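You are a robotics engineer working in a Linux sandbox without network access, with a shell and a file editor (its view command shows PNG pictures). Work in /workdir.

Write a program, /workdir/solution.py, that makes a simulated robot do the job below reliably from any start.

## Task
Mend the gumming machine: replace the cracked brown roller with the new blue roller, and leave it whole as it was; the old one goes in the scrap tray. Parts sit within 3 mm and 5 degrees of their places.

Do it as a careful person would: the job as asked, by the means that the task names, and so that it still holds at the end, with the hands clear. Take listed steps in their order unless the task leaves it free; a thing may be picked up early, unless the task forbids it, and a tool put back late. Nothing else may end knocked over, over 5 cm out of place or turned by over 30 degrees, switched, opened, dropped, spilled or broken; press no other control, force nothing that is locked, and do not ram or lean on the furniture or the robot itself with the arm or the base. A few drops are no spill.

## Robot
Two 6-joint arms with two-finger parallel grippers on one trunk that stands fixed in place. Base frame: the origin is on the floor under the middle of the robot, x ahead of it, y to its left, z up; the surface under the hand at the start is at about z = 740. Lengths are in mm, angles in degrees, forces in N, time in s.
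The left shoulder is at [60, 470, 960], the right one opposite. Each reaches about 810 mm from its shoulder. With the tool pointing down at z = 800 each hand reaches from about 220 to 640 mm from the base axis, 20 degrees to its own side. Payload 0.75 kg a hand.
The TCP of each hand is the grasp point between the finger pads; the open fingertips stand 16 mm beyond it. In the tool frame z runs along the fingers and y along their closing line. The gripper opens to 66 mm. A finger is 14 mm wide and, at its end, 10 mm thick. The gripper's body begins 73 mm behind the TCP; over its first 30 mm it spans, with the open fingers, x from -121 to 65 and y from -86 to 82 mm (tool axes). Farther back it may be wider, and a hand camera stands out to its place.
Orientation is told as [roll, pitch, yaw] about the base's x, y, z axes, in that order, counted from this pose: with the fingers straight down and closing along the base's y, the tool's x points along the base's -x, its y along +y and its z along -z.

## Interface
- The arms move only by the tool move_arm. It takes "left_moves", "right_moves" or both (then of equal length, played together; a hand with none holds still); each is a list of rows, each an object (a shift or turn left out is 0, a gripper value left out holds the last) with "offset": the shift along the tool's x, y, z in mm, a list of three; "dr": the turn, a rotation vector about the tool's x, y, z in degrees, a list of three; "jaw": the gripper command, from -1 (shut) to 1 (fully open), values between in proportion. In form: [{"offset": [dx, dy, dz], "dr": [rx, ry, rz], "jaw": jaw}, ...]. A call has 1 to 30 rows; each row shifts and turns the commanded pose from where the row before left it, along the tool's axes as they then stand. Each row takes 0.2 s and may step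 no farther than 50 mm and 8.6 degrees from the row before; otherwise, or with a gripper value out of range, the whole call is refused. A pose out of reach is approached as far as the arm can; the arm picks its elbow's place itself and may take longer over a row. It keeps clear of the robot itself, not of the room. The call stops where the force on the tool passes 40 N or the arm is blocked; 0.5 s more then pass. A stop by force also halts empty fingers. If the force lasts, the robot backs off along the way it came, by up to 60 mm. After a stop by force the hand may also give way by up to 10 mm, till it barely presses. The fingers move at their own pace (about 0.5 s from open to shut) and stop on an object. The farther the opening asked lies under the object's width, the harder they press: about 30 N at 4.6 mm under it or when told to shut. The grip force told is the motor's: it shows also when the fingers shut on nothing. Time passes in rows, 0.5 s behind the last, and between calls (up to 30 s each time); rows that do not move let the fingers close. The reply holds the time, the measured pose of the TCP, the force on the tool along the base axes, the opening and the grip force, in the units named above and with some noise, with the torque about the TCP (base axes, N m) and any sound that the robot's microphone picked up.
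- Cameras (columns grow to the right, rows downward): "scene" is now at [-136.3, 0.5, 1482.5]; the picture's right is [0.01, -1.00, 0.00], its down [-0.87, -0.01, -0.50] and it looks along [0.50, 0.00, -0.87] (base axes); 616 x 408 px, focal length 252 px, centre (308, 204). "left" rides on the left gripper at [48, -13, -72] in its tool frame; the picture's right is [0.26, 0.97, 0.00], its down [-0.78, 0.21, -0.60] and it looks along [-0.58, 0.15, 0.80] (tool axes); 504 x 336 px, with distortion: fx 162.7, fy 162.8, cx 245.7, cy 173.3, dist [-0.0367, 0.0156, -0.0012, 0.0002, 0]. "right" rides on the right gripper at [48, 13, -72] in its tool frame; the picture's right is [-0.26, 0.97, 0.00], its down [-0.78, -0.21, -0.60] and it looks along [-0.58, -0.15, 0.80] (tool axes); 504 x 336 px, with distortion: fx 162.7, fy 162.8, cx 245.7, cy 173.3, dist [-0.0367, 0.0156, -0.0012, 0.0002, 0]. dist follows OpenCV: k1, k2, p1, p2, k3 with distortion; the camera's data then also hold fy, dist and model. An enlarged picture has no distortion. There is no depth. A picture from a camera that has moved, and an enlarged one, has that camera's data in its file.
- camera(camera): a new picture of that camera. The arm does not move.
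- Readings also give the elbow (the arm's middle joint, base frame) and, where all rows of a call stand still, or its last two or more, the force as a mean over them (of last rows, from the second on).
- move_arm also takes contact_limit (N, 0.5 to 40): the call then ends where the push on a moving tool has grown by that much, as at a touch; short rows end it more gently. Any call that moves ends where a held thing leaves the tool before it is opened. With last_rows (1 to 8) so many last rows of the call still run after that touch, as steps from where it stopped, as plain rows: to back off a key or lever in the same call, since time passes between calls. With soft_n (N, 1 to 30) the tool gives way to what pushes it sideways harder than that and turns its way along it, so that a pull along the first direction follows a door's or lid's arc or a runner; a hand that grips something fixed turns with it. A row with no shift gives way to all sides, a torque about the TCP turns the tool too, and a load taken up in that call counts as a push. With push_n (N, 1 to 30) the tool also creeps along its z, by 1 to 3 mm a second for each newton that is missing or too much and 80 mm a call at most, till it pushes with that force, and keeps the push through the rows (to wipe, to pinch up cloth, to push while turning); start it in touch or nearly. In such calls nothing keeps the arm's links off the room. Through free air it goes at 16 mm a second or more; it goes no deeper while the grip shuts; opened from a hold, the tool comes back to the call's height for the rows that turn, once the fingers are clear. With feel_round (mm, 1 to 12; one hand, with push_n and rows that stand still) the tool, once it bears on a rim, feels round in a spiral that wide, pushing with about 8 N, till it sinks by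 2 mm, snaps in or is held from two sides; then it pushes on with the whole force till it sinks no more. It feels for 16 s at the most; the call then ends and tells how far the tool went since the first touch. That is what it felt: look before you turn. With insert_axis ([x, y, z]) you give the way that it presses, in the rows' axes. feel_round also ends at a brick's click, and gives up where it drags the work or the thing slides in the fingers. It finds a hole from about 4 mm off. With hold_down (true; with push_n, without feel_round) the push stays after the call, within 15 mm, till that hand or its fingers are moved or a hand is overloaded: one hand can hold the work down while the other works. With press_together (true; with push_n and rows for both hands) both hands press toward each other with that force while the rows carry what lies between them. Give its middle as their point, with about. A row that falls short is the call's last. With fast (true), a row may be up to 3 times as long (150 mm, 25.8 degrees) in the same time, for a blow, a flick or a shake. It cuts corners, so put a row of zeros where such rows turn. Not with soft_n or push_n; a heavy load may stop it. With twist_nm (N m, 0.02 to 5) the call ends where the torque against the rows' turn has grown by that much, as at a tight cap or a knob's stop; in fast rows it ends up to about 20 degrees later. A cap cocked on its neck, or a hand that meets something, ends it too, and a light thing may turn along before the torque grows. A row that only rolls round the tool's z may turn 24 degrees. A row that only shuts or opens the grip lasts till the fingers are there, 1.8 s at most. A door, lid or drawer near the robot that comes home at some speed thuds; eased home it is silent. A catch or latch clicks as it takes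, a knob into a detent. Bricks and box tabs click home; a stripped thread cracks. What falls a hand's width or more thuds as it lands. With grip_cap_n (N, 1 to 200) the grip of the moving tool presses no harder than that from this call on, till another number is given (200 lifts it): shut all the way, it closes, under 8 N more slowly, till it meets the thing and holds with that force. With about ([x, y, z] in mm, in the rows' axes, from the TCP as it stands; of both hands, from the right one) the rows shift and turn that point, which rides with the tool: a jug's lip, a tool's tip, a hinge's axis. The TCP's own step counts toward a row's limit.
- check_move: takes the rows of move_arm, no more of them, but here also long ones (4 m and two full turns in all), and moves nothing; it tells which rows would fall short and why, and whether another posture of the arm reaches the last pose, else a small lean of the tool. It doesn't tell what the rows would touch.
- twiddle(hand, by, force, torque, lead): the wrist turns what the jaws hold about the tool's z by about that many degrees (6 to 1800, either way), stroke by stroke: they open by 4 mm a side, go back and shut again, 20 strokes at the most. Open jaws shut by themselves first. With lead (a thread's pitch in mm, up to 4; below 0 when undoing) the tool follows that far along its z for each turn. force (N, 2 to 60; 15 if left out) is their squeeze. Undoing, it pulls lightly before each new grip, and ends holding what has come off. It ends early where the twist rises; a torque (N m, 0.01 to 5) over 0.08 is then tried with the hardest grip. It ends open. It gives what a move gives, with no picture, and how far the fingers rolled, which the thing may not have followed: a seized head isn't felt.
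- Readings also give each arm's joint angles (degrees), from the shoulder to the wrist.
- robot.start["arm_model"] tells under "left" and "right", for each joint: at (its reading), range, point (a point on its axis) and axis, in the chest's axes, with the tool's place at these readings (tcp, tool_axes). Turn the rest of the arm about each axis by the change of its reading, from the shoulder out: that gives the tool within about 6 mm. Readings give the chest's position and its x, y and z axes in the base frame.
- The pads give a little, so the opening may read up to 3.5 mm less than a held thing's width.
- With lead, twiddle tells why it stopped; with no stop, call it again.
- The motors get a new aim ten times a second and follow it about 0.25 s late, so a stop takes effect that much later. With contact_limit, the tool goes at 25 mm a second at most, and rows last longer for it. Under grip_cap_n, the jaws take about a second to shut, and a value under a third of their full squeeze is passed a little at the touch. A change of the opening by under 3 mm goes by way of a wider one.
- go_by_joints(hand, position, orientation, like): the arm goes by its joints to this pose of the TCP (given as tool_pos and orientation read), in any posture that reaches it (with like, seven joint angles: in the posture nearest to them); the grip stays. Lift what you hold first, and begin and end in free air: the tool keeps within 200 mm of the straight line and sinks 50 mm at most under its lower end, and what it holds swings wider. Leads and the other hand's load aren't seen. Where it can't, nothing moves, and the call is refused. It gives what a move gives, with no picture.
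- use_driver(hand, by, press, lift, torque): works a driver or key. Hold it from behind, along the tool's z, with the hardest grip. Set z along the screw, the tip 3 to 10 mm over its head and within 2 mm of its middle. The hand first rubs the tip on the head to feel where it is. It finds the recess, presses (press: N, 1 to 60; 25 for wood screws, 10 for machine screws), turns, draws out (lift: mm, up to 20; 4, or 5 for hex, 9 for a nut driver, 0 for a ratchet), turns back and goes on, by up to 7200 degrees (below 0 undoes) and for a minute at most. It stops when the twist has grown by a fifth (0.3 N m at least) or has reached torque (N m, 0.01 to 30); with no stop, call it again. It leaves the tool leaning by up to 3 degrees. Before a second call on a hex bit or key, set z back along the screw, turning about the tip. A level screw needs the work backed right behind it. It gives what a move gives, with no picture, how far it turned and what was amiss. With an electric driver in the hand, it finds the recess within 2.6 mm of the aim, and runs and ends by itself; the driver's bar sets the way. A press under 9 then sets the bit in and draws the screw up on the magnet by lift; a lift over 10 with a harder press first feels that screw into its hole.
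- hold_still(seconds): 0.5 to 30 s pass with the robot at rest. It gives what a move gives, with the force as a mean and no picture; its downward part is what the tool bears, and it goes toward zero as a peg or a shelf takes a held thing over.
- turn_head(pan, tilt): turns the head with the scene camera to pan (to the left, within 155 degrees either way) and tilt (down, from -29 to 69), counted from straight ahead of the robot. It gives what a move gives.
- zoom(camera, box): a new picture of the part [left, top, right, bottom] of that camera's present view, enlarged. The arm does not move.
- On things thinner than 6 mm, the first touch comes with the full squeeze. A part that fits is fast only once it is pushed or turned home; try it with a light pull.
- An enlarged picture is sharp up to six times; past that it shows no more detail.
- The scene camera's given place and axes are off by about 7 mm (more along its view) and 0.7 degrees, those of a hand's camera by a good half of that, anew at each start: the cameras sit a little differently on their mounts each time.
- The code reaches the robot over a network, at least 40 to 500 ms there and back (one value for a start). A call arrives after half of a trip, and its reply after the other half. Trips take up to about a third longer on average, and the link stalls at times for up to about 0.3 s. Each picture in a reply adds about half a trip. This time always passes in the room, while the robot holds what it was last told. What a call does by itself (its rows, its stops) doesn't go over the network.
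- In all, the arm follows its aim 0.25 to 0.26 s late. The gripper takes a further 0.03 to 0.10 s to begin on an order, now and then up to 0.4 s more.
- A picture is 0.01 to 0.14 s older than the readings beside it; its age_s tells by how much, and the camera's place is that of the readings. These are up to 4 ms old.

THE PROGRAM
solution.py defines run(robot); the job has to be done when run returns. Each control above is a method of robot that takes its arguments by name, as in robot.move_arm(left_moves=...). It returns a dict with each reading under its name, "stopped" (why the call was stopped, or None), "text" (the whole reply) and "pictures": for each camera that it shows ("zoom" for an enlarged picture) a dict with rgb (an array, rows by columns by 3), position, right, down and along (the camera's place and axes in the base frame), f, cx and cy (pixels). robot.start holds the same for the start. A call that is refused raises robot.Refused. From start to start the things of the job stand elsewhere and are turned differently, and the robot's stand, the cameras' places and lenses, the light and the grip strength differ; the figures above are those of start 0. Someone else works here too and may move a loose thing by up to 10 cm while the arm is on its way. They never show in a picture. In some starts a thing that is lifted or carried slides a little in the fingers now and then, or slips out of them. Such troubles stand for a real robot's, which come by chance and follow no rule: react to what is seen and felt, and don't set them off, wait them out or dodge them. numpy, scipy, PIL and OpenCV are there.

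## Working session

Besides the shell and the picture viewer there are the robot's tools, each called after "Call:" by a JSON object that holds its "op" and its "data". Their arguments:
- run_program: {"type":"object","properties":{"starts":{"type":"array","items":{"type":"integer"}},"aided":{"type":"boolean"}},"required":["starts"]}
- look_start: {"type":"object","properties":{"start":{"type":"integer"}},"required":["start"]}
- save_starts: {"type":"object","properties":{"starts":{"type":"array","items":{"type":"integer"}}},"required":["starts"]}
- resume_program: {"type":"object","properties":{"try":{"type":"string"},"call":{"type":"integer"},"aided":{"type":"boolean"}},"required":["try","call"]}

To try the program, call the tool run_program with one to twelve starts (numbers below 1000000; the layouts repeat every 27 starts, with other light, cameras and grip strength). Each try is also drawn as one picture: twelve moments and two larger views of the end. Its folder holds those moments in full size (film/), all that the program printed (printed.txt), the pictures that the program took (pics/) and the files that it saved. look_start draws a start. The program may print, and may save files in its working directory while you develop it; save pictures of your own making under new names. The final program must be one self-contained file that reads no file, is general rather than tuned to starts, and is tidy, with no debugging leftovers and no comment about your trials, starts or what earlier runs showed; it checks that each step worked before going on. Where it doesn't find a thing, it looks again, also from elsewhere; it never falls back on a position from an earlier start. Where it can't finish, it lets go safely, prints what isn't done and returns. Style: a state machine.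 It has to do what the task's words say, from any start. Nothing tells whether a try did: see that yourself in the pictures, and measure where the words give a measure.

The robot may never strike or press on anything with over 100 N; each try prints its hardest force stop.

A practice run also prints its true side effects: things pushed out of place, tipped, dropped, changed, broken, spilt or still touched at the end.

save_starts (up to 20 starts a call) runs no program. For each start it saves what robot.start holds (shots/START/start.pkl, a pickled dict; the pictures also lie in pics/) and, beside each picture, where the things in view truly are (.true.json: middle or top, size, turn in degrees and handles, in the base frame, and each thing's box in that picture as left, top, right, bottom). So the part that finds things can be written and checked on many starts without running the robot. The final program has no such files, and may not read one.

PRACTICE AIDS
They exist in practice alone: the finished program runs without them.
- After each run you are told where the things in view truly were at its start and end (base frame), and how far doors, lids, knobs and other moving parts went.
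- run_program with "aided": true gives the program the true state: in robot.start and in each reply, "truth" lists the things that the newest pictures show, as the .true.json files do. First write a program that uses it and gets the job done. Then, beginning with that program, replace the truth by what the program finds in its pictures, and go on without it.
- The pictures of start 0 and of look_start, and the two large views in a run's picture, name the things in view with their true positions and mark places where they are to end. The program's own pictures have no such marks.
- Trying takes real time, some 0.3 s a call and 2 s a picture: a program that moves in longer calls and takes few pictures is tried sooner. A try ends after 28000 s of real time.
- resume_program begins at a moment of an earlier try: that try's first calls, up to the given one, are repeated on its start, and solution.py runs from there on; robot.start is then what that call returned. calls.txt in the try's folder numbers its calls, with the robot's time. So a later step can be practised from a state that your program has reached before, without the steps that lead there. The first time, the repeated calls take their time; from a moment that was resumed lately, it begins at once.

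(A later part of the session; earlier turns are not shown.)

```bash
cd /workdir/dev; cat p4_vision.py p5_arm.py
```

```text
# ---------------------------------------------------------------- pictures

def ramp(value, zero, one):
    return np.clip((value - zero) / (one - zero), 0, 1)


def tones(rgb):
    """Redness, yellowness and log brightness of colours that are given relative to the bench's."""
    log = np.log(np.maximum(rgb, 0) + 0.03)
    return log[..., 0] - log[..., 1], log[..., 1] - log[..., 2], log.mean(-1)


def likeness(material, rgb):
    """How well colours (relative to the bench's) suit a material, from 0 to 1."""
    red, yellow, light = tones(rgb)
    lit = ramp(light, -1.7, -1.35)
    if material == 'red':
        return ramp(red, 0.35, 0.7) * ramp(yellow, 0.6, 0.4)
    if material == 'blue':
        return ramp(red, -0.2, -0.4) * ramp(yellow, -0.3, -0.5) * ramp(light, -2.2, -1.9)
    if material == 'green':
        return ramp(red, -0.10, -0.18) * ramp(yellow, -0.42, -0.3) * lit
    if material == 'yellow':
        return ramp(yellow, 0.5, 0.9) * ramp(light, -1.3, -1.0)
    if material == 'brass':
        return ramp(yellow, 0.2, 0.5) * ramp(red, 0.7, 0.5)
    if material == 'wood':
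        return ramp(yellow, 0.08, 0.18) * ramp(yellow, 0.7, 0.5) * ramp(red, 0.5, 0.35) * lit
    if material == 'brown':
        return ramp(red + yellow, 0.0, 0.2) * ramp(light, -0.35, -0.6) * ramp(red, 0.7, 0.5) * ramp(yellow, 0.9, 0.7)
    if material == 'black':
        return ramp(light, -0.95, -1.3) * ramp(np.hypot(red + 0.05, yellow + 0.1), 0.3, 0.18)
    pale = ramp(np.hypot(red + 0.04, yellow + 0.06), 0.3, 0.15)
    if material == 'white':
        return pale * ramp(red + yellow, 0.02, -0.13) * ramp(red, -0.19, -0.13) * ramp(light, -1.3, -0.9)
    return pale * lit


class View:
    """A picture with its lens, its colours taken relative to the bench's."""

    def __init__(self, picture, camera, bench):
        self.camera = camera
        rgb = picture['rgb'] / np.asarray(bench)
        glare = (ramp(picture['rgb'].max(2), 240, 254) * ramp(rgb.min(2), 0.9, 1.0) * ramp(rgb[..., 2] / rgb.max(2).clip(0.1), 0.85, 0.95)
                 * ramp(rgb[..., 2], 1.1, 1.25))[..., None]
        self.rgb = ((1 - glare) * rgb + glare * rgb[..., 2:] * (0.84, 0.9, 1)).astype(np.float32)
        self.size = np.array(self.rgb.shape[1::-1])
        self.f = np.array([picture['f'], picture.get('fy', picture['f'])])
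        self.centre = np.array([picture['cx'], picture['cy']]) - 0.5
        self.dist = picture.get('dist', np.zeros(5))
        u, _, vt = np.linalg.svd(np.c_[picture['right'], picture['down'], picture['along']])
        self.told = pose(picture['position'], u @ vt)

    def pixels(self, points):
        """Where points in the camera's frame show."""
        depth = np.maximum(points[..., 2], 1.0)
        x, y = points[..., 0] / depth, points[..., 1] / depth
        if np.any(self.dist):
            k1, k2, p1, p2 = self.dist[:4]
            r2 = np.minimum(x * x + y * y, 4.0)
            gain = 1 + k1 * r2 + k2 * r2 * r2
            x, y = x * gain + 2 * p1 * x * y + p2 * (r2 + 2 * x * x), y * gain + p1 * (r2 + 2 * y * y) + 2 * p2 * x * y
        return np.stack([x, y], -1) * self.f + self.centre

    def inside(self, pixels, margin=3):
        return np.all((pixels >= margin) & (pixels <= self.size - 1 - margin), -1)


def sample(image, pixels):
    """The image's values at an array of pixel places."""
    spots = pixels.reshape(-1, 2).astype(np.float32)
    padded = np.zeros((-(-len(spots) // 1024) * 1024, 2), np.float32)
    padded[:len(spots)] = spots
    values = cv2.remap(image, padded.reshape(-1, 1024, 2), None, cv2.INTER_LINEAR, borderMode=cv2.BORDER_REPLICATE)
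    return values.reshape(len(padded), -1)[:len(spots)].reshape(pixels.shape[:-1] + image.shape[2:])


# ---------------------------------------------------------------- fitting models to pictures

COLOURED = ('red', 'blue', 'green', 'yellow', 'brass', 'wood', 'brown', 'black')


class Edges:
    """The edge points of some shapes that a view should show, and how they move with a fit's unknowns."""

    def __init__(self, view, shapes, fitted, frames, nudged):
        self.view = view
        to_camera = inv(frames[view.camera])
        found = []
        for name in fitted:
            shape, T = shapes[name], to_camera @ frames[name]
            index, point, outward, rim = shape.outline(inv(T)[:3, 3])
            place = apply(T, point)
            keep = (place[:, 2] > 15) & view.inside(view.pixels(place))
            index, point, place = index[keep], point[keep], place[keep]
            rates = [(apply(inv(other[view.camera]) @ other[name], point) - place) / 1e-3 for other in nudged]
            found.append((place, outward[keep] @ T[:3, :3].T, shape.tangent[index] @ T[:3, :3].T, rim[keep],
                          shape.material[index], shape.length[index], np.full(len(index), name, 'U16'),
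                          np.stack(rates, -1)))
        place, outward, tangent, rim, material, length, owner, rate = map(np.concatenate, zip(*found))
        gap = outward * np.maximum(place[:, 2:] / view.f[0], 0.8)
        rays = np.vstack([place - gap, place + gap])
        reach, seen = np.full(len(rays), np.inf), np.full(len(rays), '', 'U8')
        for name, shape in shapes.items():
            T = inv(frames[name]) @ frames[view.camera]
            t, what = shape.hits(T[:3, 3], rays @ T[:3, :3].T)
            seen = np.where(t < reach, what, seen)
            reach = np.minimum(t, reach)
        ahead = ((1 - reach) * np.linalg.norm(rays, axis=1)).reshape(2, -1)
        within, beyond = seen.reshape(2, -1)
        keep = (within == material) & (ahead[0] < 7) & (ahead[1] < 3)
        keep &= ~(rim & (beyond == material) & (ahead[1] > -4))
        pixel = view.pixels(place)
        run = (view.pixels(place + 0.1 * tangent) - pixel) * 10 * length[:, None]
        keep &= np.linalg.norm(run, axis=1) > 0.7
        normal = unit(run) @ [[0, 1], [-1, 0]]
        normal *= np.where(np.sum((view.pixels(place + 0.1 * outward) - pixel) * normal, 1) < 0, -1, 1)[:, None]
        self.place, self.rate, self.pixel = place[keep], rate[keep], pixel[keep]
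        self.normal, self.run = normal[keep], run[keep]
        self.material, self.beyond, self.owner = material[keep], beyond[keep], owner[keep]
        self.weight = np.clip(np.linalg.norm(self.run, axis=1) / 6, 0.2, 1)
        self.contrasted = (self.material != self.beyond) & (self.material != 'metal')
        moved = view.pixels(self.place[:, None] + 1e-3 * self.rate.transpose(0, 2, 1)) - self.pixel[:, None]
        self.slope = np.einsum('nkc,nc->nk', moved, self.normal) / 1e-3
        self.spread = np.linalg.norm(moved, axis=2) / 1e-3

    def rough_scores(self, changes, blur):
        """For each change of the unknowns: how well coloured outlines meet the picture, blurred by so many pixels."""
        scores = np.zeros(len(changes))
        for material in set(self.material[self.contrasted]):
            index = np.flatnonzero(self.contrasted & (self.material == material))
            index = index[::-(-len(index) // 150)]
            share = self.weight[self.contrasted & (self.material == material)].sum() ** 0.5
            pixel = self.view.pixels(self.place[index] + np.einsum('nck,pk->pnc', self.rate[index], changes))
            chance = cv2.GaussianBlur(likeness(material, self.view.rgb).astype(np.float32), (0, 0), blur * 0.6)
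            gap = self.normal[index] * blur
            gain = (sample(chance, pixel - gap) - sample(chance, pixel + gap)) * self.view.inside(pixel, 0)
            scores += gain @ self.weight[index] * share / self.weight[index].sum()
        return scores

    def evidence(self, reach):
        """Offsets along each point's normal, in pixels, and how much like its edge the picture looks at each."""
        pitch = np.maximum(reach / 20, 0.5)[:, None]
        offsets = np.arange(-26, 27) * pitch
        line = self.pixel[:, None] + offsets[..., None] * self.normal[:, None]
        run = self.run * np.minimum(1, 12 / np.linalg.norm(self.run, axis=1, keepdims=True))
        colour = sum(sample(self.view.rgb, line + share * run[:, None]) for share in (-0.4, -0.2, 0, 0.2, 0.4)) / 5
        rise = ndimage.gaussian_filter1d(colour, 1.5, axis=1, order=1)
        level = ndimage.gaussian_filter1d(colour.mean(2), 4, axis=1) + 0.3
        contrast = np.linalg.norm(rise, axis=2) * 5 / level
        inner, outer = np.roll(colour, 4, 1), np.roll(colour, -4, 1)
        suits = np.ones_like(contrast)
        for material in set(self.material):
            rows = self.material == material
            within = likeness(material, inner[rows])
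            without = likeness(material, outer[rows])
            same = (self.beyond[rows] == material)[:, None]
            if material in COLOURED:
                suits[rows] = np.where(same, 0.5 * within * without, np.clip(1.5 * (within - without), 0, 1))
            elif material == 'white':
                suits[rows] = 0.4 * likeness('metal', inner[rows]) + 0.6 * np.clip(1.5 * (within - without), 0, 1)
            else:
                suits[rows] = 0.7 * within
            if material != 'black':
                suits[rows] *= 1 - 0.8 * likeness('black', outer[rows])
        for material in set(self.beyond) & set(COLOURED):
            rows = (self.beyond == material) & (self.material != material)
            suits[rows] *= 0.4 + 0.6 * likeness(material, outer[rows])
        valid = self.view.inside(line, 2) & (np.abs(offsets) <= np.maximum(reach, 2)[:, None])
        self.hidden = (self.material != 'black') & (likeness('black', inner[:, 26]) > 0.5)
        return offsets, contrast * valid, contrast / (contrast + 0.12) * suits * valid

    def matches(self, reach):
        """The best edge near each point: its offset in pixels and its quality."""
        offsets, contrast, score = self.evidence(reach)
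        left, right = np.roll(contrast, 1, 1), np.roll(contrast, -1, 1)
        peak = (contrast >= left) & (contrast > right) & (left > 0) & (right > 0)
        near = np.exp(-0.5 * (offsets / np.maximum(0.6 * reach, 1.5)[:, None]) ** 2)
        best = np.argmax(score * peak * near, 1)
        at = np.arange(len(best)), best
        shift = 0.5 * (left[at] - right[at]) / np.minimum(left[at] - 2 * contrast[at] + right[at], -1e-9)
        return offsets[at] + np.clip(shift, -0.5, 0.5) * (offsets[:, 1] - offsets[:, 0]), (score * peak)[at]


class Fit:
    """Fits unknowns x (each with a prior spread about 0) so that the shapes meet the views.
    place(x) gives the pose of each shape and each camera by name; shapes that aren't fitted only hide others."""

    def __init__(self, views, shapes, fitted, place, spread, rough=True, seed=0):
        self.views, self.shapes, self.fitted = views, shapes, fitted
        self.spread = np.asarray(spread, float)
        self.place = lambda u: place(u * self.spread)
        self.u = np.zeros(len(self.spread))
        self.random = np.random.default_rng(seed)
        scatter = np.eye(len(self.u))
        if rough:
            scatter = self.search_colours(scatter)
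        self.search_edges(scatter)
        self.refine()
        self.x = self.u * self.spread
        self.frames = place(self.x)
        self.score = sum(self.support[name] * self.count[name] for name in fitted) / (sum(self.count.values()) + 2)

    def edges(self):
        frames = self.place(self.u)
        nudged = [self.place(self.u + 1e-3 * d) for d in np.eye(len(self.u))]
        sets = [Edges(view, self.shapes, self.fitted, frames, nudged) for view in self.views]
        return [e for e in sets if len(e.pixel)]

    def anneal(self, score, scatter, mean, count=400):
        """One round of a random search: the mean and scatter of the best changes tried."""
        tried = mean + self.random.standard_normal((count, len(self.u))) @ scatter.T
        tried[0] = mean
        value = score(tried)
        value -= 0.01 * np.ptp(value) * np.sum((self.u + tried) ** 2, 1) / np.sqrt(len(self.u))
        best = tried[np.argsort(-value)[:count // 12]]
        centre = np.average(best, 0, np.linspace(1, 0.1, len(best)))
        return centre, np.linalg.cholesky(0.65 * np.cov(best.T).reshape(len(mean), -1) + 0.35 * scatter @ scatter.T)

    def search_colours(self, scatter):
        scatter = scatter * 1.3
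        for _ in range(3):
            sets, mean = self.edges(), np.zeros(len(self.u))
            for _ in range(4):
                blurs = [np.clip(0.6 * np.median(np.linalg.norm(e.slope @ scatter, axis=1)), 1.5, 14) for e in sets]
                mean, scatter = self.anneal(
                    lambda tried: sum((e.rough_scores(tried, b) for e, b in zip(sets, blurs)), np.zeros(len(tried))),
                    scatter, mean)
            self.u = self.u + mean
        return np.linalg.cholesky(2 * scatter @ scatter.T + 0.01 * np.eye(len(self.u)))

    def search_edges(self, scatter):
        sets, mean = self.edges(), np.zeros(len(self.u))
        if not sets:
            return
        slope, weight = np.vstack([e.slope for e in sets]), np.concatenate([e.weight for e in sets])
        reach = np.clip(3 * np.linalg.norm(slope @ scatter, axis=1), 4, 40)
        parts = np.split(reach, np.cumsum([len(e.pixel) for e in sets])[:-1])
        offsets, _, table = map(np.vstack, zip(*[e.evidence(r) for e, r in zip(sets, parts)]))
        pitch, rows = offsets[:, 1] - offsets[:, 0], np.arange(len(table))
        for blur in (4, 4, 3, 3, 2, 2, 1.5, 1.5, 1, 1, 1, 1):
            soft = ndimage.gaussian_filter1d(table, blur, axis=1, mode='constant')

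            def score(tried):
                return soft[rows, np.clip(np.rint(tried @ slope.T / pitch).astype(int) + 26, 0, 52)] @ weight
            mean, scatter = self.anneal(score, scatter, mean)
        self.u = self.u + mean

    def refine(self):
        self.information = np.eye(len(self.u))
        self.support, self.count = dict.fromkeys(self.fitted, 0.0), dict.fromkeys(self.fitted, 0.0)
        for width in (8, 5, 3.5):
            sets = self.sets = self.edges()
            if not sets:
                return
            offset, quality = map(np.concatenate, zip(*[e.matches(np.full(len(e.pixel), width)) for e in sets]))
            slope, weight = np.vstack([e.slope for e in sets]), np.concatenate([e.weight for e in sets])
            noise = np.concatenate([np.hypot(0.6, 0.25 * e.view.f[0] / e.place[:, 2]) for e in sets])
            change = np.zeros(len(self.u))
            for scale in (width / 2, width / 3, 1.2, 1, 1):
                miss = (offset - slope @ change) / noise
                trust = weight * quality / (1 + (miss / scale) ** 2) ** 2 / noise ** 2 / 2
                self.information = slope.T @ (slope * trust[:, None]) + np.eye(len(self.u))
                change = np.linalg.solve(self.information, slope.T @ (trust * offset) - self.u)
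            self.u = self.u + change
        self.miss, self.quality = offset - slope @ change, quality
        met = ramp(quality, 0.05, 0.3) * ramp(np.abs(self.miss) / noise, 3, 1.5)
        owner, shown = np.concatenate([e.owner for e in sets]), weight * ~np.concatenate([e.hidden for e in sets])
        for name in self.fitted:
            self.count[name] = float(shown[owner == name].sum())
            self.support[name] = float((met * shown)[owner == name].sum() / (self.count[name] + 2))


# ---------------------------------------------------------------- arms

UPPER_ARM, FOREARM, HAND = np.array([59.55, 0, 300]), 300.0, 199.7
POINTING_DOWN = np.diag([-1.0, 1, -1])
STICTION = np.array([0.33, 0.68, 0.52, 0.14, 0.2, 0.33])    # half the band in which each joint stays put
SAG = np.array([0, 0.35, 0.15, 0, 0, 0])                    # where the middle of that band lies
JOLT = np.array([0.1, 0.11, 0.13, 0.16, 0.18, 0.16])        # how far off a joint comes to rest when it has moved
STIFFNESS = np.array([67, 230, 120, 60, 90, 10])            # N m per radian
LEVER = np.array([1, 1, 1, 0.8, 1.2, 1.6])                  # what a degree about each of the tool's axes counts, in mm


class Setback(Exception):
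    """A step didn't work."""


class Kinematics:
    def __init__(self, side):
        self.sign = 1 if side == 'right' else -1
        self.shoulder = np.array([60.0, -470 * self.sign, 960])

    def forward(self, q):
        s = self.sign
        upper = turn(Z * s * q[0]) @ turn(Y * q[1])
        fore = upper @ turn(Y * q[2])
        R = fore @ turn(Z * s * q[3]) @ turn(Y * q[4]) @ turn(Z * s * q[5])
        return pose(self.shoulder + upper @ UPPER_ARM + FOREARM * fore[:, 2] + HAND * R[:, 2], R)

    def wrist(self, T):
        """From the shoulder to the wrist."""
        return T[..., :3, 3] - HAND * T[..., :3, 2] - self.shoulder

    def joints(self, T):
        """The joint angles for a pose, or for each of many."""
        (x, y, z), upper = np.moveaxis(self.wrist(T), -1, 0), np.linalg.norm(UPPER_ARM)
        bend = np.arccos(np.clip((x * x + y * y + z * z - upper ** 2 - FOREARM ** 2) / (2 * upper * FOREARM), -1, 1))
        lift = np.arctan2(np.hypot(x, y), z) - np.arctan2(FOREARM * np.sin(bend), upper + FOREARM * np.cos(bend))
        waist, crank = np.arctan2(y, x), np.arctan2(UPPER_ARM[0], UPPER_ARM[2])
        cw, sw, cf, sf = np.cos(waist), np.sin(waist), np.cos(lift + bend), np.sin(lift + bend)
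        fore = np.array([[cw * cf, sw * cf, -sf], [-sw, cw, 0 * cw], [cw * sf, sw * sf, cf]])
        M = np.einsum('ij...,...jk->ik...', fore, T[..., :3, :3])
        roll, pitch, spin = np.arctan2(M[1, 2], M[0, 2]), np.arccos(np.clip(M[2, 2], -1, 1)), np.arctan2(M[2, 1], -M[2, 0])
        return np.degrees(np.stack([self.sign * waist, lift - crank, bend + crank, self.sign * roll, pitch, self.sign * spin], -1))

    def within_reach(self, T, reach=600.0):
        w = self.wrist(T)
        return shifted(T, -unit(w) * max(0.0, np.linalg.norm(w) - reach))

    def give(self, q):
        """How many degrees each joint yields to a newton along the vertical."""
        levers = np.array([self.forward(q + d)[2, 3] - self.forward(q)[2, 3] for d in np.eye(6) * 0.1]) / np.radians(0.1)
        return np.degrees(levers / 1000 / STIFFNESS)


def rows_for(A, B, shift, angle):
    change = unstep(inv(A) @ B)
    return int(np.ceil(max(np.linalg.norm(change[:3]) / shift, np.linalg.norm(change[3:]) / angle, 0.01)))


def between(A, B, share):
    return pose(A[:3, 3] + share * (B[:3, 3] - A[:3, 3]), A[:3, :3] @ turn(share * rotvec(inv(A) @ B)))


class Drive(Kinematics):
    """Moves one arm to poses as its motors read them, making up for the friction of its joints and for its load."""

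    def __init__(self, robot, side):
        super().__init__(side)
        self.robot, self.side, self.heard = robot, side, []
        self.take(robot.start)
        self.aim, self.heading, self.sag, self.band = self.read, np.zeros(6), SAG.copy(), STICTION.copy()
        self.lift = 0.0

    def take(self, reply):
        side = self.side
        self.read = pose(reply[side + '_tool_pos'],
                         Rotation.from_euler('xyz', reply[side + '_orientation'], degrees=True).as_matrix() @ POINTING_DOWN)
        self.force, self.opening = np.array(reply[side + '_ft_force']), reply[side + '_opening']
        if reply.get('heard'):
            self.heard.append(str(reply['heard']))

    def send(self, aims, opening=None):
        """Plays aims, one to a row where the step allows it."""
        steps, last = [], self.aim
        for aim in aims:
            count = rows_for(last, aim, 48, 8.3)
            steps += [between(last, aim, (i + 1) / count) for i in range(count)]
            last = aim
        for first in range(0, len(steps), 30):
            rows = []
            for aim in steps[first:first + 30]:
                change = unstep(inv(self.aim) @ aim)
                rows.append({'offset': change[:3].tolist(), 'dr': change[3:].tolist()})
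                if opening is not None:
                    rows[-1]['jaw'] = float(np.clip(opening / 33 - 1, -1, 1))
                self.aim = aim
            reply = self.robot.move_arm(**{self.side + '_moves': rows})
            self.take(reply)
            if reply['stopped']:
                self.aim, self.heading = self.read, np.zeros(6)
                raise Setback(reply['stopped'])

    def offset(self, q):
        """How far beyond these joint angles the motors must aim to get there."""
        return self.heading * self.band - self.sag + (self.lift * self.give(q) if self.lift else 0)

    def aim_for(self, q):
        return self.within_reach(self.forward(q + self.offset(q)), 603.5)

    def learn(self, moved, gain):
        """Takes up what the joints that were driven have fallen short by."""
        q = self.joints(self.read)
        miss = np.clip((q + self.offset(q) - self.joints(self.aim)) * moved, -1, 1)
        self.sag = self.sag + gain * miss
        self.band = np.clip(self.band - 0.12 * miss * self.heading, 0.5 * STICTION, 1.7 * STICTION)

    def run(self, path, pace=35.0, opening=None):
        """Goes through free air along straight lines through the poses, by so many mm a row."""
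        q, last, aims = self.joints(self.read), self.read, []
        for goal in path:
            count = rows_for(last, goal, pace, pace / 5.5)
            for i in range(count):
                ahead = self.joints(self.within_reach(between(last, goal, (i + 1) / count)))
                moves = np.abs(ahead - q) > JOLT
                self.heading, q = np.where(moves, np.sign(ahead - q), self.heading), np.where(moves, ahead, q)
                aims.append(self.aim_for(q))
            last = goal
        self.send(aims, opening)
        self.learn(np.abs(self.heading) == 1, 0.5)

    def miss(self, goal):
        return unstep(inv(self.read) @ goal) * LEVER

    def nudge(self, goal, share=0.7, gain=0.2):
        """One small move toward a pose close by, with those joints alone that are worth moving."""
        q, miss = self.joints(self.read), self.miss(goal)
        slope = np.array([unstep(inv(self.read) @ self.forward(q + d)) for d in np.eye(6) * 0.1]).T * 10 * LEVER[:, None]
        noise = np.sum(slope ** 2, 0) * JOLT ** 2
        best, change = np.inf, np.zeros(6)
        for moved in itertools.product((0, 1), repeat=6):
            if any(moved):
                tried = np.linalg.lstsq(slope * moved, miss, rcond=None)[0]
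                cost = np.sum((miss - slope @ tried) ** 2) + noise @ moved
                if cost < best:
                    best, change = cost, tried * moved
        self.heading = np.where(change != 0, np.sign(change), 0.5 * np.sign(self.heading))
        self.send([self.aim_for(q + share * change)] * 2)
        self.learn(change != 0, gain)

    def settle(self, goal, within=1.2, tries=4):
        """Closes in on a pose."""
        for _ in range(tries):
            if np.linalg.norm(self.miss(goal)) < within:
                break
            self.nudge(goal)

    def relax(self, opening=None):
        """Lets the motors aim where the arm is, so that it presses on nothing."""
        self.heading = np.zeros(6)
        self.send([self.aim_for(self.joints(self.read))] * 2, opening)
```

```bash
cd /workdir/dev; cat p6_hand.py p7_world.py
```

```text
class Hand(Drive):
    """An arm with what its camera has shown of where the fingers truly are."""

    # Spreads of the joints' zero errors, of the tool's shift and turn on the wrist and of the shoulder's place,
    FAULTS = np.array([2, 2.5, 3.5, 5, 3.5, 3.5, 2, 2, 2.5, 0.6, 0.6, 0.6, 7, 7, 3])
    LOCAL = np.diag([1.2, 1.2, 1.2, 0.3, 0.3, 0.3]) ** 2      # and of what these leave unexplained.

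    def __init__(self, robot, side):
        super().__init__(robot, side)
        self.lens = View(robot.start['pictures'][side], side, 1)
        self.mount = self.told_mount = inv(self.read) @ self.lens.told
        self.held, self.grip, self.loads, self.calibrated = None, None, 0, False
        self.faults, self.sightings = np.zeros(len(self.FAULTS)), []
        typical = pose((430, -self.sign * 150, 900), POINTING_DOWN)
        self.note(typical, typical, np.diag([10, 10, 10, 30, 30, 30]) ** 2.0)

    def pictured(self, picture):
        """A picture's camera data tell how the motors read when it was taken."""
        self.read = View(picture, self.side, 1).told @ inv(self.told_mount)

    def modelled(self, q, faults):
        x = faults * self.FAULTS
        return shifted(self.forward(q + x[:6]) @ step(x[6:12]), x[12:])

    def slopes(self, q):
        base = self.modelled(q, self.faults)
        return np.array([gap(base, self.modelled(q, self.faults + d)) for d in np.eye(len(self.faults)) * 0.01]).T * 100

    def likeness(self, q, load):
        """How far the unexplained error at these joint angles goes with that at each sighting."""
        apart = np.sum((np.array([s[0] for s in self.sightings]) - q) ** 2, 1)
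        same = np.array([s[1] == load for s in self.sightings])
        return np.exp(-apart / 1250) * (0.8 + 0.2 * same) + 0.15 * np.exp(-apart / 18) * same

    def note(self, read, true, scatter):
        """Takes up that the tool was seen at the true pose while the motors read the other."""
        self.sightings = self.sightings[:1] + self.sightings[1:][-29:]
        self.sightings.append((self.joints(read), self.loads, true, scatter + np.diag([0.25] * 3 + [0.07] * 3) ** 2))
        rest = np.kron([self.likeness(*s[:2]) for s in self.sightings], self.LOCAL)
        rest += linalg.block_diag(*[s[3] for s in self.sightings])
        for _ in range(3 if len(self.sightings) < 5 else 1):
            self.table = np.vstack([self.slopes(s[0]) for s in self.sightings])
            misses = np.concatenate([gap(self.modelled(s[0], self.faults), s[2]) for s in self.sightings])
            self.inverse = np.linalg.inv(self.table @ self.table.T + rest)
            self.weights = self.inverse @ (misses + self.table @ self.faults)
            self.faults = self.table.T @ self.weights

    def truly(self, q):
        local = self.LOCAL @ (self.likeness(q, self.loads) @ self.weights.reshape(-1, 6))
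        return bridged(self.modelled(q, self.faults), local)

    @property
    def tool(self):
        return self.truly(self.joints(self.read))

    def doubt(self):
        """The scatter of the tool's true pose."""
        q = self.joints(self.read)
        slopes = self.slopes(q)
        link = slopes @ self.table.T + np.kron(self.likeness(q, self.loads), self.LOCAL)
        return slopes @ slopes.T + 1.15 * self.LOCAL - link @ self.inverse @ link.T

    def joints_for(self, true):
        """The readings at which the tool truly has a pose, or comes nearest to it."""
        x = self.faults * self.FAULTS
        goal = true
        for _ in range(3):
            bare = shifted(goal, -x[12:]) @ inv(step(x[6:12]))
            q = self.joints(self.within_reach(bare, 604)) - x[:6]
            goal = bridged(true, gap(self.truly(q), self.modelled(q, self.faults)))
        return q

    def as_read(self, true):
        return self.forward(self.joints_for(true))

    def strain(self, tools):
        """For each true pose: how near it takes the joints to their limits (inf beyond them)."""
        x = self.faults * self.FAULTS
        bare = shifted(tools, -x[12:]) @ inv(step(x[6:12]))
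        _, shoulder, elbow, roll, pitch, spin = np.moveaxis(self.joints(bare) - x[:6], -1, 0)
        beyond = (np.linalg.norm(self.wrist(bare), axis=-1) > 601) | (elbow < 30) | (elbow > 160) | (shoulder > 67.5)
        beyond |= (pitch < 20) | (pitch > 120) | (np.abs(roll) > 100) | (np.abs(spin) > 165)
        return np.where(beyond, np.inf, 3 * ramp(elbow, 58, 30) ** 2 + 2 * ramp(pitch, 40, 20) + ramp(np.abs(spin), 120, 165))

    def go(self, *path, pace=35.0, opening=None):
        """Moves the true tool along straight lines through the poses."""
        reads, last = [], self.tool
        for goal in path:
            count = rows_for(last, goal, 70, 25)
            reads += [self.as_read(between(last, goal, (i + 1) / count)) for i in range(count)]
            last = goal
        self.run(reads, pace, opening)

    def go_exactly(self, goal, within=1.2, tries=4):
        if np.linalg.norm(self.miss(self.as_read(goal))) > 4:
            self.go(goal, pace=12)
        self.settle(self.as_read(goal), within, tries)

    def swing(self, start, goal):
        """The poses from one pose to another, turning about the vertical the way round that the wrist allows."""
        change, M = self.joints(goal) - self.joints(start), goal[:3, :3] @ start[:3, :3].T
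        near = self.sign * (change[0] - change[5])
        yaw = near + wrap(np.degrees(np.arctan2(M[1, 0] - M[0, 1], M[0, 0] + M[1, 1])) - near)
        unturned = pose(goal[:3, 3], turn(Z * -yaw) @ goal[:3, :3])
        shares = np.linspace(0, 1, 2 + int(abs(yaw) // 20))[1:]
        return [bridged(between(start, unturned, share), np.r_[0, 0, 0, Z * yaw * share]) for share in shares]

    def creep(self, goal, most, stride=6.0, until=None):
        """Goes straight up or down to a pose in strides. Against what resists it leans along the vertical alone,
        by `most` newtons more than its load at the most. Tells whether it got there, or heard the sound `until`."""
        way, load = np.sign(goal[2, 3] - self.tool[2, 3]), self.lift
        self.heard = []
        for _ in range(60):
            left = (goal[2, 3] - self.tool[2, 3]) * way
            if left < 1 or until and any(until in sound for sound in self.heard):
                return True
            if (self.lift - load) * way > most:
                break
            ahead = shifted(goal, -Z * way * max(left - stride, 0))
            self.nudge(self.as_read(ahead), 0.9, 0)
            self.lift += way * np.clip(0.4 * ((ahead[2, 3] - self.tool[2, 3]) * way - 0.1 * stride), -3, 2.5)
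        return False


# ---------------------------------------------------------------- what is where

BENCH = 740.0
CELL = 2.0
CELLS = grid(np.arange(140, 800, CELL), np.arange(-660, 620, CELL), [BENCH]).reshape(330, 640, 3)
WORK_AREA = grid((220, 740), (-560, 520), [BENCH])
FINGER_VIEW = np.array([(-120, 0, 0), (40, 0, 20), (0, 50, 0), (0, -50, 0)])


def cell_of(points):
    index = np.rint((points[..., :2] - CELLS[0, 0, :2]) / CELL).astype(int)
    return np.clip(index[..., 0], 0, CELLS.shape[0] - 1), np.clip(index[..., 1], 0, CELLS.shape[1] - 1)


def disc(radius):
    return cv2.getStructuringElement(cv2.MORPH_ELLIPSE, (2 * int(round(radius / CELL)) + 1,) * 2)


def along_sight(eye, point, height):
    """Where a camera's line of sight to a point has a height."""
    return eye[:3, 3] + (point - eye[:3, 3]) * (np.asarray(height)[..., None] - eye[2, 3]) / (point[2] - eye[2, 3])


def rod_pose(middle, axis):
    across = unit(np.cross(axis, Z))
    return pose(middle, np.c_[across, unit(axis), np.cross(across, unit(axis))])


def height_map(poses):
    heights = np.zeros(CELLS.shape[:2], np.float32)
    for name, T in poses.items():
        corners, eye = apply(T, SHAPES[name].corners), T[:3, 3] + Z * 1e6
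        area = tuple(slice(a, b + 1) for a, b in zip(cell_of(corners.min(0)), cell_of(corners.max(0))))
        reach = SHAPES[name].hits(apply(inv(T), eye), (CELLS[area].reshape(-1, 3) - eye) @ T[:3, :3])[0]
        heights[area] = np.maximum(heights[area], ((1 - reach) * (eye[2] - BENCH)).reshape(heights[area].shape))
    return heights


class World:
    """Keeps the poses of the things and brings them up to date from pictures."""

    def __init__(self, robot, hands):
        self.robot, self.hands, self.poses = robot, hands, {}
        self.lens, self.scene_error, self.colour = None, np.eye(4), {}
        self.bench = self.clutter = None

    def turn_head(self, pan, tilt):
        self.robot.turn_head(pan=pan, tilt=tilt)
        self.lens = View(self.robot.camera(camera='scene')['pictures']['scene'], 'scene', 1)

    def camera(self, name):
        if name == 'scene':
            return self.lens.told @ self.scene_error
        return self.hands[name].tool @ self.hands[name].mount

    def corners(self, name):
        return apply(self.poses[name], SHAPES[name].corners)

    def seat(self, name):
        return self.poses['machine'] @ PARTS[name].seat

    def bodies(self, poses, tools):
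        """The shapes and poses of everything known, the grippers included, and the poses of the cameras."""
        shapes, frames = {name: SHAPES[name] for name in poses}, dict(poses, scene=self.camera('scene'))
        for side, tool in tools.items():
            hand = self.hands[side]
            frames[side] = tool @ hand.mount
            for name, shape, shift in ((' +', FINGERS[1], 0.5), (' -', FINGERS[-1], -0.5), (' body', BODIES[side], 0)):
                shapes[side + name], frames[side + name] = shape, tool @ pose(Y * shift * hand.opening)
        return shapes, frames

    def now(self):
        """The tools' poses; what they hold goes with them."""
        tools = {side: hand.tool for side, hand in self.hands.items()}
        for side, hand in self.hands.items():
            if hand.held:
                self.poses[hand.held] = tools[side] @ hand.grip
        return tools

    def bench_colour(self, camera, picture):
        """The bench's colour in a picture, from the spots where nothing known covers it."""
        view, eye = View(picture, camera, 1), self.camera(camera)
        pixels = np.stack(np.meshgrid(*[np.linspace(4, n - 5, 30) for n in view.size]), -1).reshape(-1, 2)
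        rays = np.c_[(pixels - view.centre) / view.f, np.ones(len(pixels))] @ eye[:3, :3].T
        spots = eye[:3, 3] + rays * ((BENCH - eye[2, 3]) / np.minimum(rays[:, 2:], -1e-3))
        colours = sample(view.rgb, pixels)
        middle = self.poses['machine'][:3, 3] if 'machine' in self.poses else WORK_AREA.mean(0)
        bare = (np.abs(spots[:, 0] - middle[0]) < 150) & (np.abs(spots[:, 1] - middle[1] - 50) < 400)
        shapes, frames = self.bodies(self.poses, self.now())
        for name, shape in shapes.items():
            T = inv(frames[name])
            bare &= shape.hits(apply(T, eye[:3, 3]), rays @ T[:3, :3].T)[0] == np.inf
        known = self.colour.get(camera)
        if known is not None:
            red, yellow, light = tones(colours / known)
            bare &= (np.hypot(red, yellow) < 0.3) & (light > -0.7)
        if bare.sum() < 12:
            return self.colour.get(camera, self.colour.get('scene', np.median(colours, 0)))
        colours = colours[bare]
        self.colour[camera] = np.median(colours[colours.mean(1) >= np.percentile(colours.mean(1), 35)], 0)
        return self.colour[camera]

    def snap(self, camera, points, margin=1.25):
        """A picture enlarged on some points."""
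        lens = self.lens if camera == 'scene' else self.hands[camera].lens
        pixels = np.clip(lens.pixels(apply(inv(self.camera(camera)), points)), 0, lens.size)
        half = lens.size / 2 * np.clip(np.max(np.ptp(pixels, axis=0) * margin / lens.size), 1 / 6, 0.8)
        middle = np.clip((pixels.min(0) + pixels.max(0)) / 2, half, lens.size - half)
        reply = self.robot.zoom(camera=camera, box=[float(v) for v in (*(middle - half), *(middle + half))])
        picture = reply['pictures']['zoom']
        if camera != 'scene':
            self.hands[camera].pictured(picture)
        return View(picture, camera, self.bench_colour(camera, picture))

    def fit(self, views, loose, hand=None, fixed=(), rough=True, slack=1.5, seed=0):
        """Fits the poses of loose things (each with its spreads), and the hand's, to the views."""
        tools = self.now()
        root = np.linalg.cholesky(hand.doubt() * slack ** 2 + np.diag([0.6] * 3 + [0.2] * 3) ** 2) if hand else None
        free = {name: np.flatnonzero(spread) for name, spread in loose.items()}
        spread = np.concatenate([np.ones(6 if hand else 0), *[np.asarray(loose[n], float)[free[n]] for n in loose]])

        def place(x):
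            poses, moved = dict(self.poses), dict(tools)
            if hand:
                moved[hand.side], x = bridged(tools[hand.side], root @ x[:6]), x[6:]
                if hand.held:
                    poses[hand.held] = moved[hand.side] @ hand.grip
            for name, index in free.items():
                change = np.zeros(6)
                change[index], x = x[:len(index)], x[len(index):]
                poses[name] = poses[name] @ step(change)
            return self.bodies(poses, moved)[1]

        fit = Fit(views, self.bodies(self.poses, tools)[0], [*loose, *fixed], place, spread, rough, seed)
        if hand:
            fit.tool = fit.frames[hand.side + ' body']
            fit.scatter = root @ np.linalg.inv(fit.information)[:6, :6] @ root.T
        return fit

    def look(self, hand, name=None, spreads=None, from_afar=False):
        """Measures where the hand truly is and, given spreads, where a part lies or how it sits in the hand.
        Returns how well the pictures bear out each thing that should show in them."""
        views = [self.snap(hand.side, apply(hand.tool, FINGER_VIEW))]
        if from_afar:
            views.append(self.snap('scene', np.vstack([self.corners('machine'), self.corners(name)]), 1.1))
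        loose = {} if spreads is None else {name: np.array(spreads)}
        fixed = [n for n in self.poses if n not in loose and n != hand.held and (n not in PARTS or self.in_machine(n))]
        fits = []
        for seed, slack in enumerate((1, 1.8, 1, 3)):
            fits.append(self.fit(views, {n: s * slack for n, s in loose.items()}, hand, fixed, True, 1.5 * slack, seed))
            fit = max(fits, key=lambda f: f.score + sum(f.support[n] for n in loose))
            if fit.score > 0.55 and all(fit.support[n] > 0.5 for n in loose):
                break
        support = {n: fit.support[n] for n in fit.fitted if fit.count[n] > 5}
        if fit.score > 0.35:
            hand.note(hand.read, fit.tool, fit.scatter)
            if loose and support.get(name, 0) > 0.3:
                self.poses[name] = fit.frames[name]
                if hand.held:
                    hand.grip = inv(fit.tool) @ fit.frames[name]
        return support

    def guesses(self, name, view, height, count=3):
        """The likeliest few poses of a thing that lies level with its origin so high over the bench."""
        to_camera = inv(self.camera(view.camera))
        spots, yaws = CELLS[35:290:3, 50:590:3].reshape(-1, 3) + Z * height, np.arange(-90, 90, 7.5)
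        spots = spots[view.inside(view.pixels(apply(to_camera, spots)))]
        scores = np.zeros((len(spots), len(yaws)))
        for material, weight, shown, beside in marks(name):
            chance = cv2.GaussianBlur(likeness(material, view.rgb).astype(np.float32), (0, 0), 1.5)
            for i, yaw in enumerate(yaws):
                offsets = np.vstack([shown, beside]) @ (to_camera[:3, :3] @ turn(Z * yaw)).T
                pixels = view.pixels(apply(to_camera, spots)[:, None] + offsets)
                values = sample(chance, pixels)
                scores[:, i] += weight * (values[:, :len(shown)].mean(1) - values[:, len(shown):].mean(1))
        for other, T in self.poses.items():
            if other != name and other in PARTS and name in PARTS and PARTS[other].kind == PARTS[name].kind:
                scores[np.linalg.norm(view.pixels(apply(to_camera, spots)) - view.pixels(apply(to_camera, T[:3, 3])), axis=1)
                       < 18 * view.f[0] / apply(to_camera, T[:3, 3])[2]] = 0
        found = []
        while len(found) < count and scores.size and scores.max() > 0.15:
            spot, yaw = np.unravel_index(np.argmax(scores), scores.shape)
            found.append(flat(*spots[spot], yaws[yaw]))
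            scores[np.linalg.norm(spots - spots[spot], axis=1) < 45] = 0
        return found

    def find_machine(self):
        """Finds the machine with its parts in it. It stands level on the bench, which shows the scene camera's error."""
        names = ['machine', *(name for name in PARTS if name != 'blue roller')]
        seats = {name: PARTS[name].seat if name in PARTS else np.eye(4) for name in names}
        for guess in self.guesses('machine', self.snap('scene', WORK_AREA, 1), 0):
            view, eye = self.snap('scene', apply(guess, SHAPES['machine'].corners)), self.camera('scene')
            for seed in range(3):
                fit = Fit([view], {name: SHAPES[name] for name in names}, names,
                          lambda x: dict({name: guess @ step(x) @ seats[name] for name in names}, scene=eye),
                          [12, 8, 12, 0.8, 0.8, 4], True, seed)
                if fit.score > 0.55:
                    seen = fit.frames['machine']
                    level = flat(*along_sight(eye, seen[:3, 3], BENCH), yaw_of(seen))
                    self.scene_error = inv(self.lens.told) @ level @ inv(seen) @ eye
                    self.poses.update({name: level @ seats[name] for name in names})
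                    return True
        return False

    def confirm(self, name, guess, view, spreads, least=0.5):
        """Fits one thing to a view, starting from a guess. Keeps the result if the picture bears it out."""
        before = self.poses.get(name)
        self.poses[name] = guess
        for seed in range(2):
            fit = self.fit([view], {name: spreads}, seed=seed)
            if fit.support[name] > least:
                self.poses[name] = fit.frames[name]
                return True
        self.poses[name] = before
        if before is None:
            del self.poses[name]
        return False

    def find(self, name, wide):
        """Looks for a loose thing all over a wide view, and at the likely places closely."""
        kind = PARTS[name].kind if name in PARTS else 'furniture'
        height = {'furniture': 0, 'roller': 22, 'pipe': 9, 'cap': 12}[kind]
        spreads = {'furniture': (6, 6, 0, 0, 0, 4), 'roller': (7, 9, 5, 5, 0, 5), 'pipe': (6, 9, 1, 1, 0, 4), 'cap': (4, 4, 0, 0, 0, 15)}[kind]
        for guess in self.guesses(name, wide, height):
            close = self.snap(wide.camera, apply(guess, SHAPES[name].corners), 1.4)
            if self.confirm(name, guess, close, spreads):
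                if kind in ('roller', 'pipe'):
                    self.confirm(name, self.borne(name, self.camera(wide.camera)), close, (2, 2, 0.5, 0.5, 0, 1))
                return True
        return False

    def borne(self, name, eye):
        """One picture leaves a rod's ends free along the lines of sight. This gives the pose in which both halves bear
        on what lies under them."""
        heights = height_map({other: T for other, T in self.poses.items() if other != name})
        ends = [along_sight(eye, apply(self.poses[name], Y * 112 * end), BENCH + np.arange(6, 150, 1.5)) for end in BOTH]
        first, second = np.reshape(np.broadcast_arrays(ends[0][:, None], ends[1]), (2, -1, 3))
        stretch = np.abs(np.linalg.norm(first - second, axis=1) - 224)
        near = stretch < max(6, stretch.min() + 1)
        middle, axis, stretch = (first + second)[near] / 2, unit(first - second)[near], stretch[near]
        ys, share = np.linspace(-112, 112, 58), np.array([-0.8, -0.45, 0, 0.45, 0.8])
        radius = np.where(np.abs(ys) < 90, PARTS[name].foot, 8.5)[:, None, None]
        belly = (middle[:, None, None] + axis[:, None, None] * ys[:, None, None] + radius
                 * (unit(np.cross(axis, Z))[:, None, None] * share[:, None] - Z * np.sqrt(1 - share[:, None] ** 2)))
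        gaps = (belly[..., 2] - BENCH - heights[cell_of(belly)]).reshape(len(middle), 2, -1).min(2)
        best = np.argmin(np.abs(gaps).sum(1) + 0.7 * stretch + 3 * np.abs(axis[:, 2]))
        return rod_pose(middle[best], axis[best])

    def map_bench(self, wide):
        """Maps the bench's top, and what stands on it that is none of the things known."""
        smooth = cv2.GaussianBlur(wide.rgb, (0, 0), 1.0)
        red, yellow, light = tones(smooth)
        slope = np.linalg.norm(np.gradient(np.log(smooth + 0.03), axis=(0, 1)), axis=0).max(2)
        plain = (np.hypot(red, yellow) < 0.16) & (light > -0.6) & (light < 0.3) & (slope < 0.03)
        to_camera = inv(self.camera('scene'))
        covered = np.zeros(plain.shape, np.uint8)
        for name, T in self.poses.items():
            for solid in SHAPES[name].solids:
                pixels = wide.pixels(apply(to_camera @ T, solid.corners))
                cv2.fillConvexPoly(covered, cv2.convexHull(np.rint(pixels).astype(np.int32)), 1)
        pixels = wide.pixels(apply(to_camera, CELLS))
        plain, covered = [((sample(m.astype(np.float32), pixels) > 0.5) & wide.inside(pixels)).astype(np.uint8) for m in (plain, covered)]
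        labels = ndimage.label(cv2.morphologyEx(plain & ~covered, cv2.MORPH_OPEN, disc(4)))[0]
        by_machine = labels[cell_of(apply(self.poses['machine'], grid((-80, -70, 0, 160), np.arange(-170, 171, 10), [0])))]
        bare = np.isin(labels, by_machine[by_machine > 0]).astype(np.uint8)
        if not bare.any():
            raise Setback("the bench doesn't show")
        bench = cv2.fillConvexPoly(np.zeros_like(bare), cv2.convexHull(cv2.findNonZero(bare)), 1)
        self.bench = bench if self.bench is None else self.bench | bench
        strange = cv2.morphologyEx(1 - (bare | plain & self.bench | cv2.dilate(covered, disc(12))), cv2.MORPH_OPEN, disc(7))
        behind = CELLS[..., 0] > self.poses['machine'][0, 3] + 70
        tall = cv2.morphologyEx((1 - (bare | cv2.dilate(covered, disc(12)))) * behind, cv2.MORPH_OPEN, np.ones((80, 25), np.uint8))
        self.clutter = np.maximum(30.0 * (strange & (self.bench | behind)), 270.0 * tall).astype(np.float32)

    def in_machine(self, name):
        """Whether a part lies in or on the machine."""
        if name not in self.poses:
            return False
        x, y, z = apply(inv(self.poses['machine']), self.poses[name][:3, 3])
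        return abs(x) < 45 and abs(y) < 125 and z > 28

    def off_seat(self, name):
        """How far a part is from its place in the machine, in mm and in degrees."""
        T = inv(self.seat(name)) @ self.poses[name]
        axes = (1,) if PARTS[name].kind == 'roller' else (0, 1)
        angle = max(np.degrees(np.arccos(min(abs(T[i, i]), 1))) for i in axes)
        return np.linalg.norm(T[:3, 3]), angle if PARTS[name].kind == 'roller' or T[2, 2] > 0 else 180.0

    def in_tray(self, name):
        ends = apply(inv(self.poses['tray']) @ self.poses[name], [Y * 115, Y * -115])
        return bool(np.all(np.abs(ends) < (62, 142, 32)))
```

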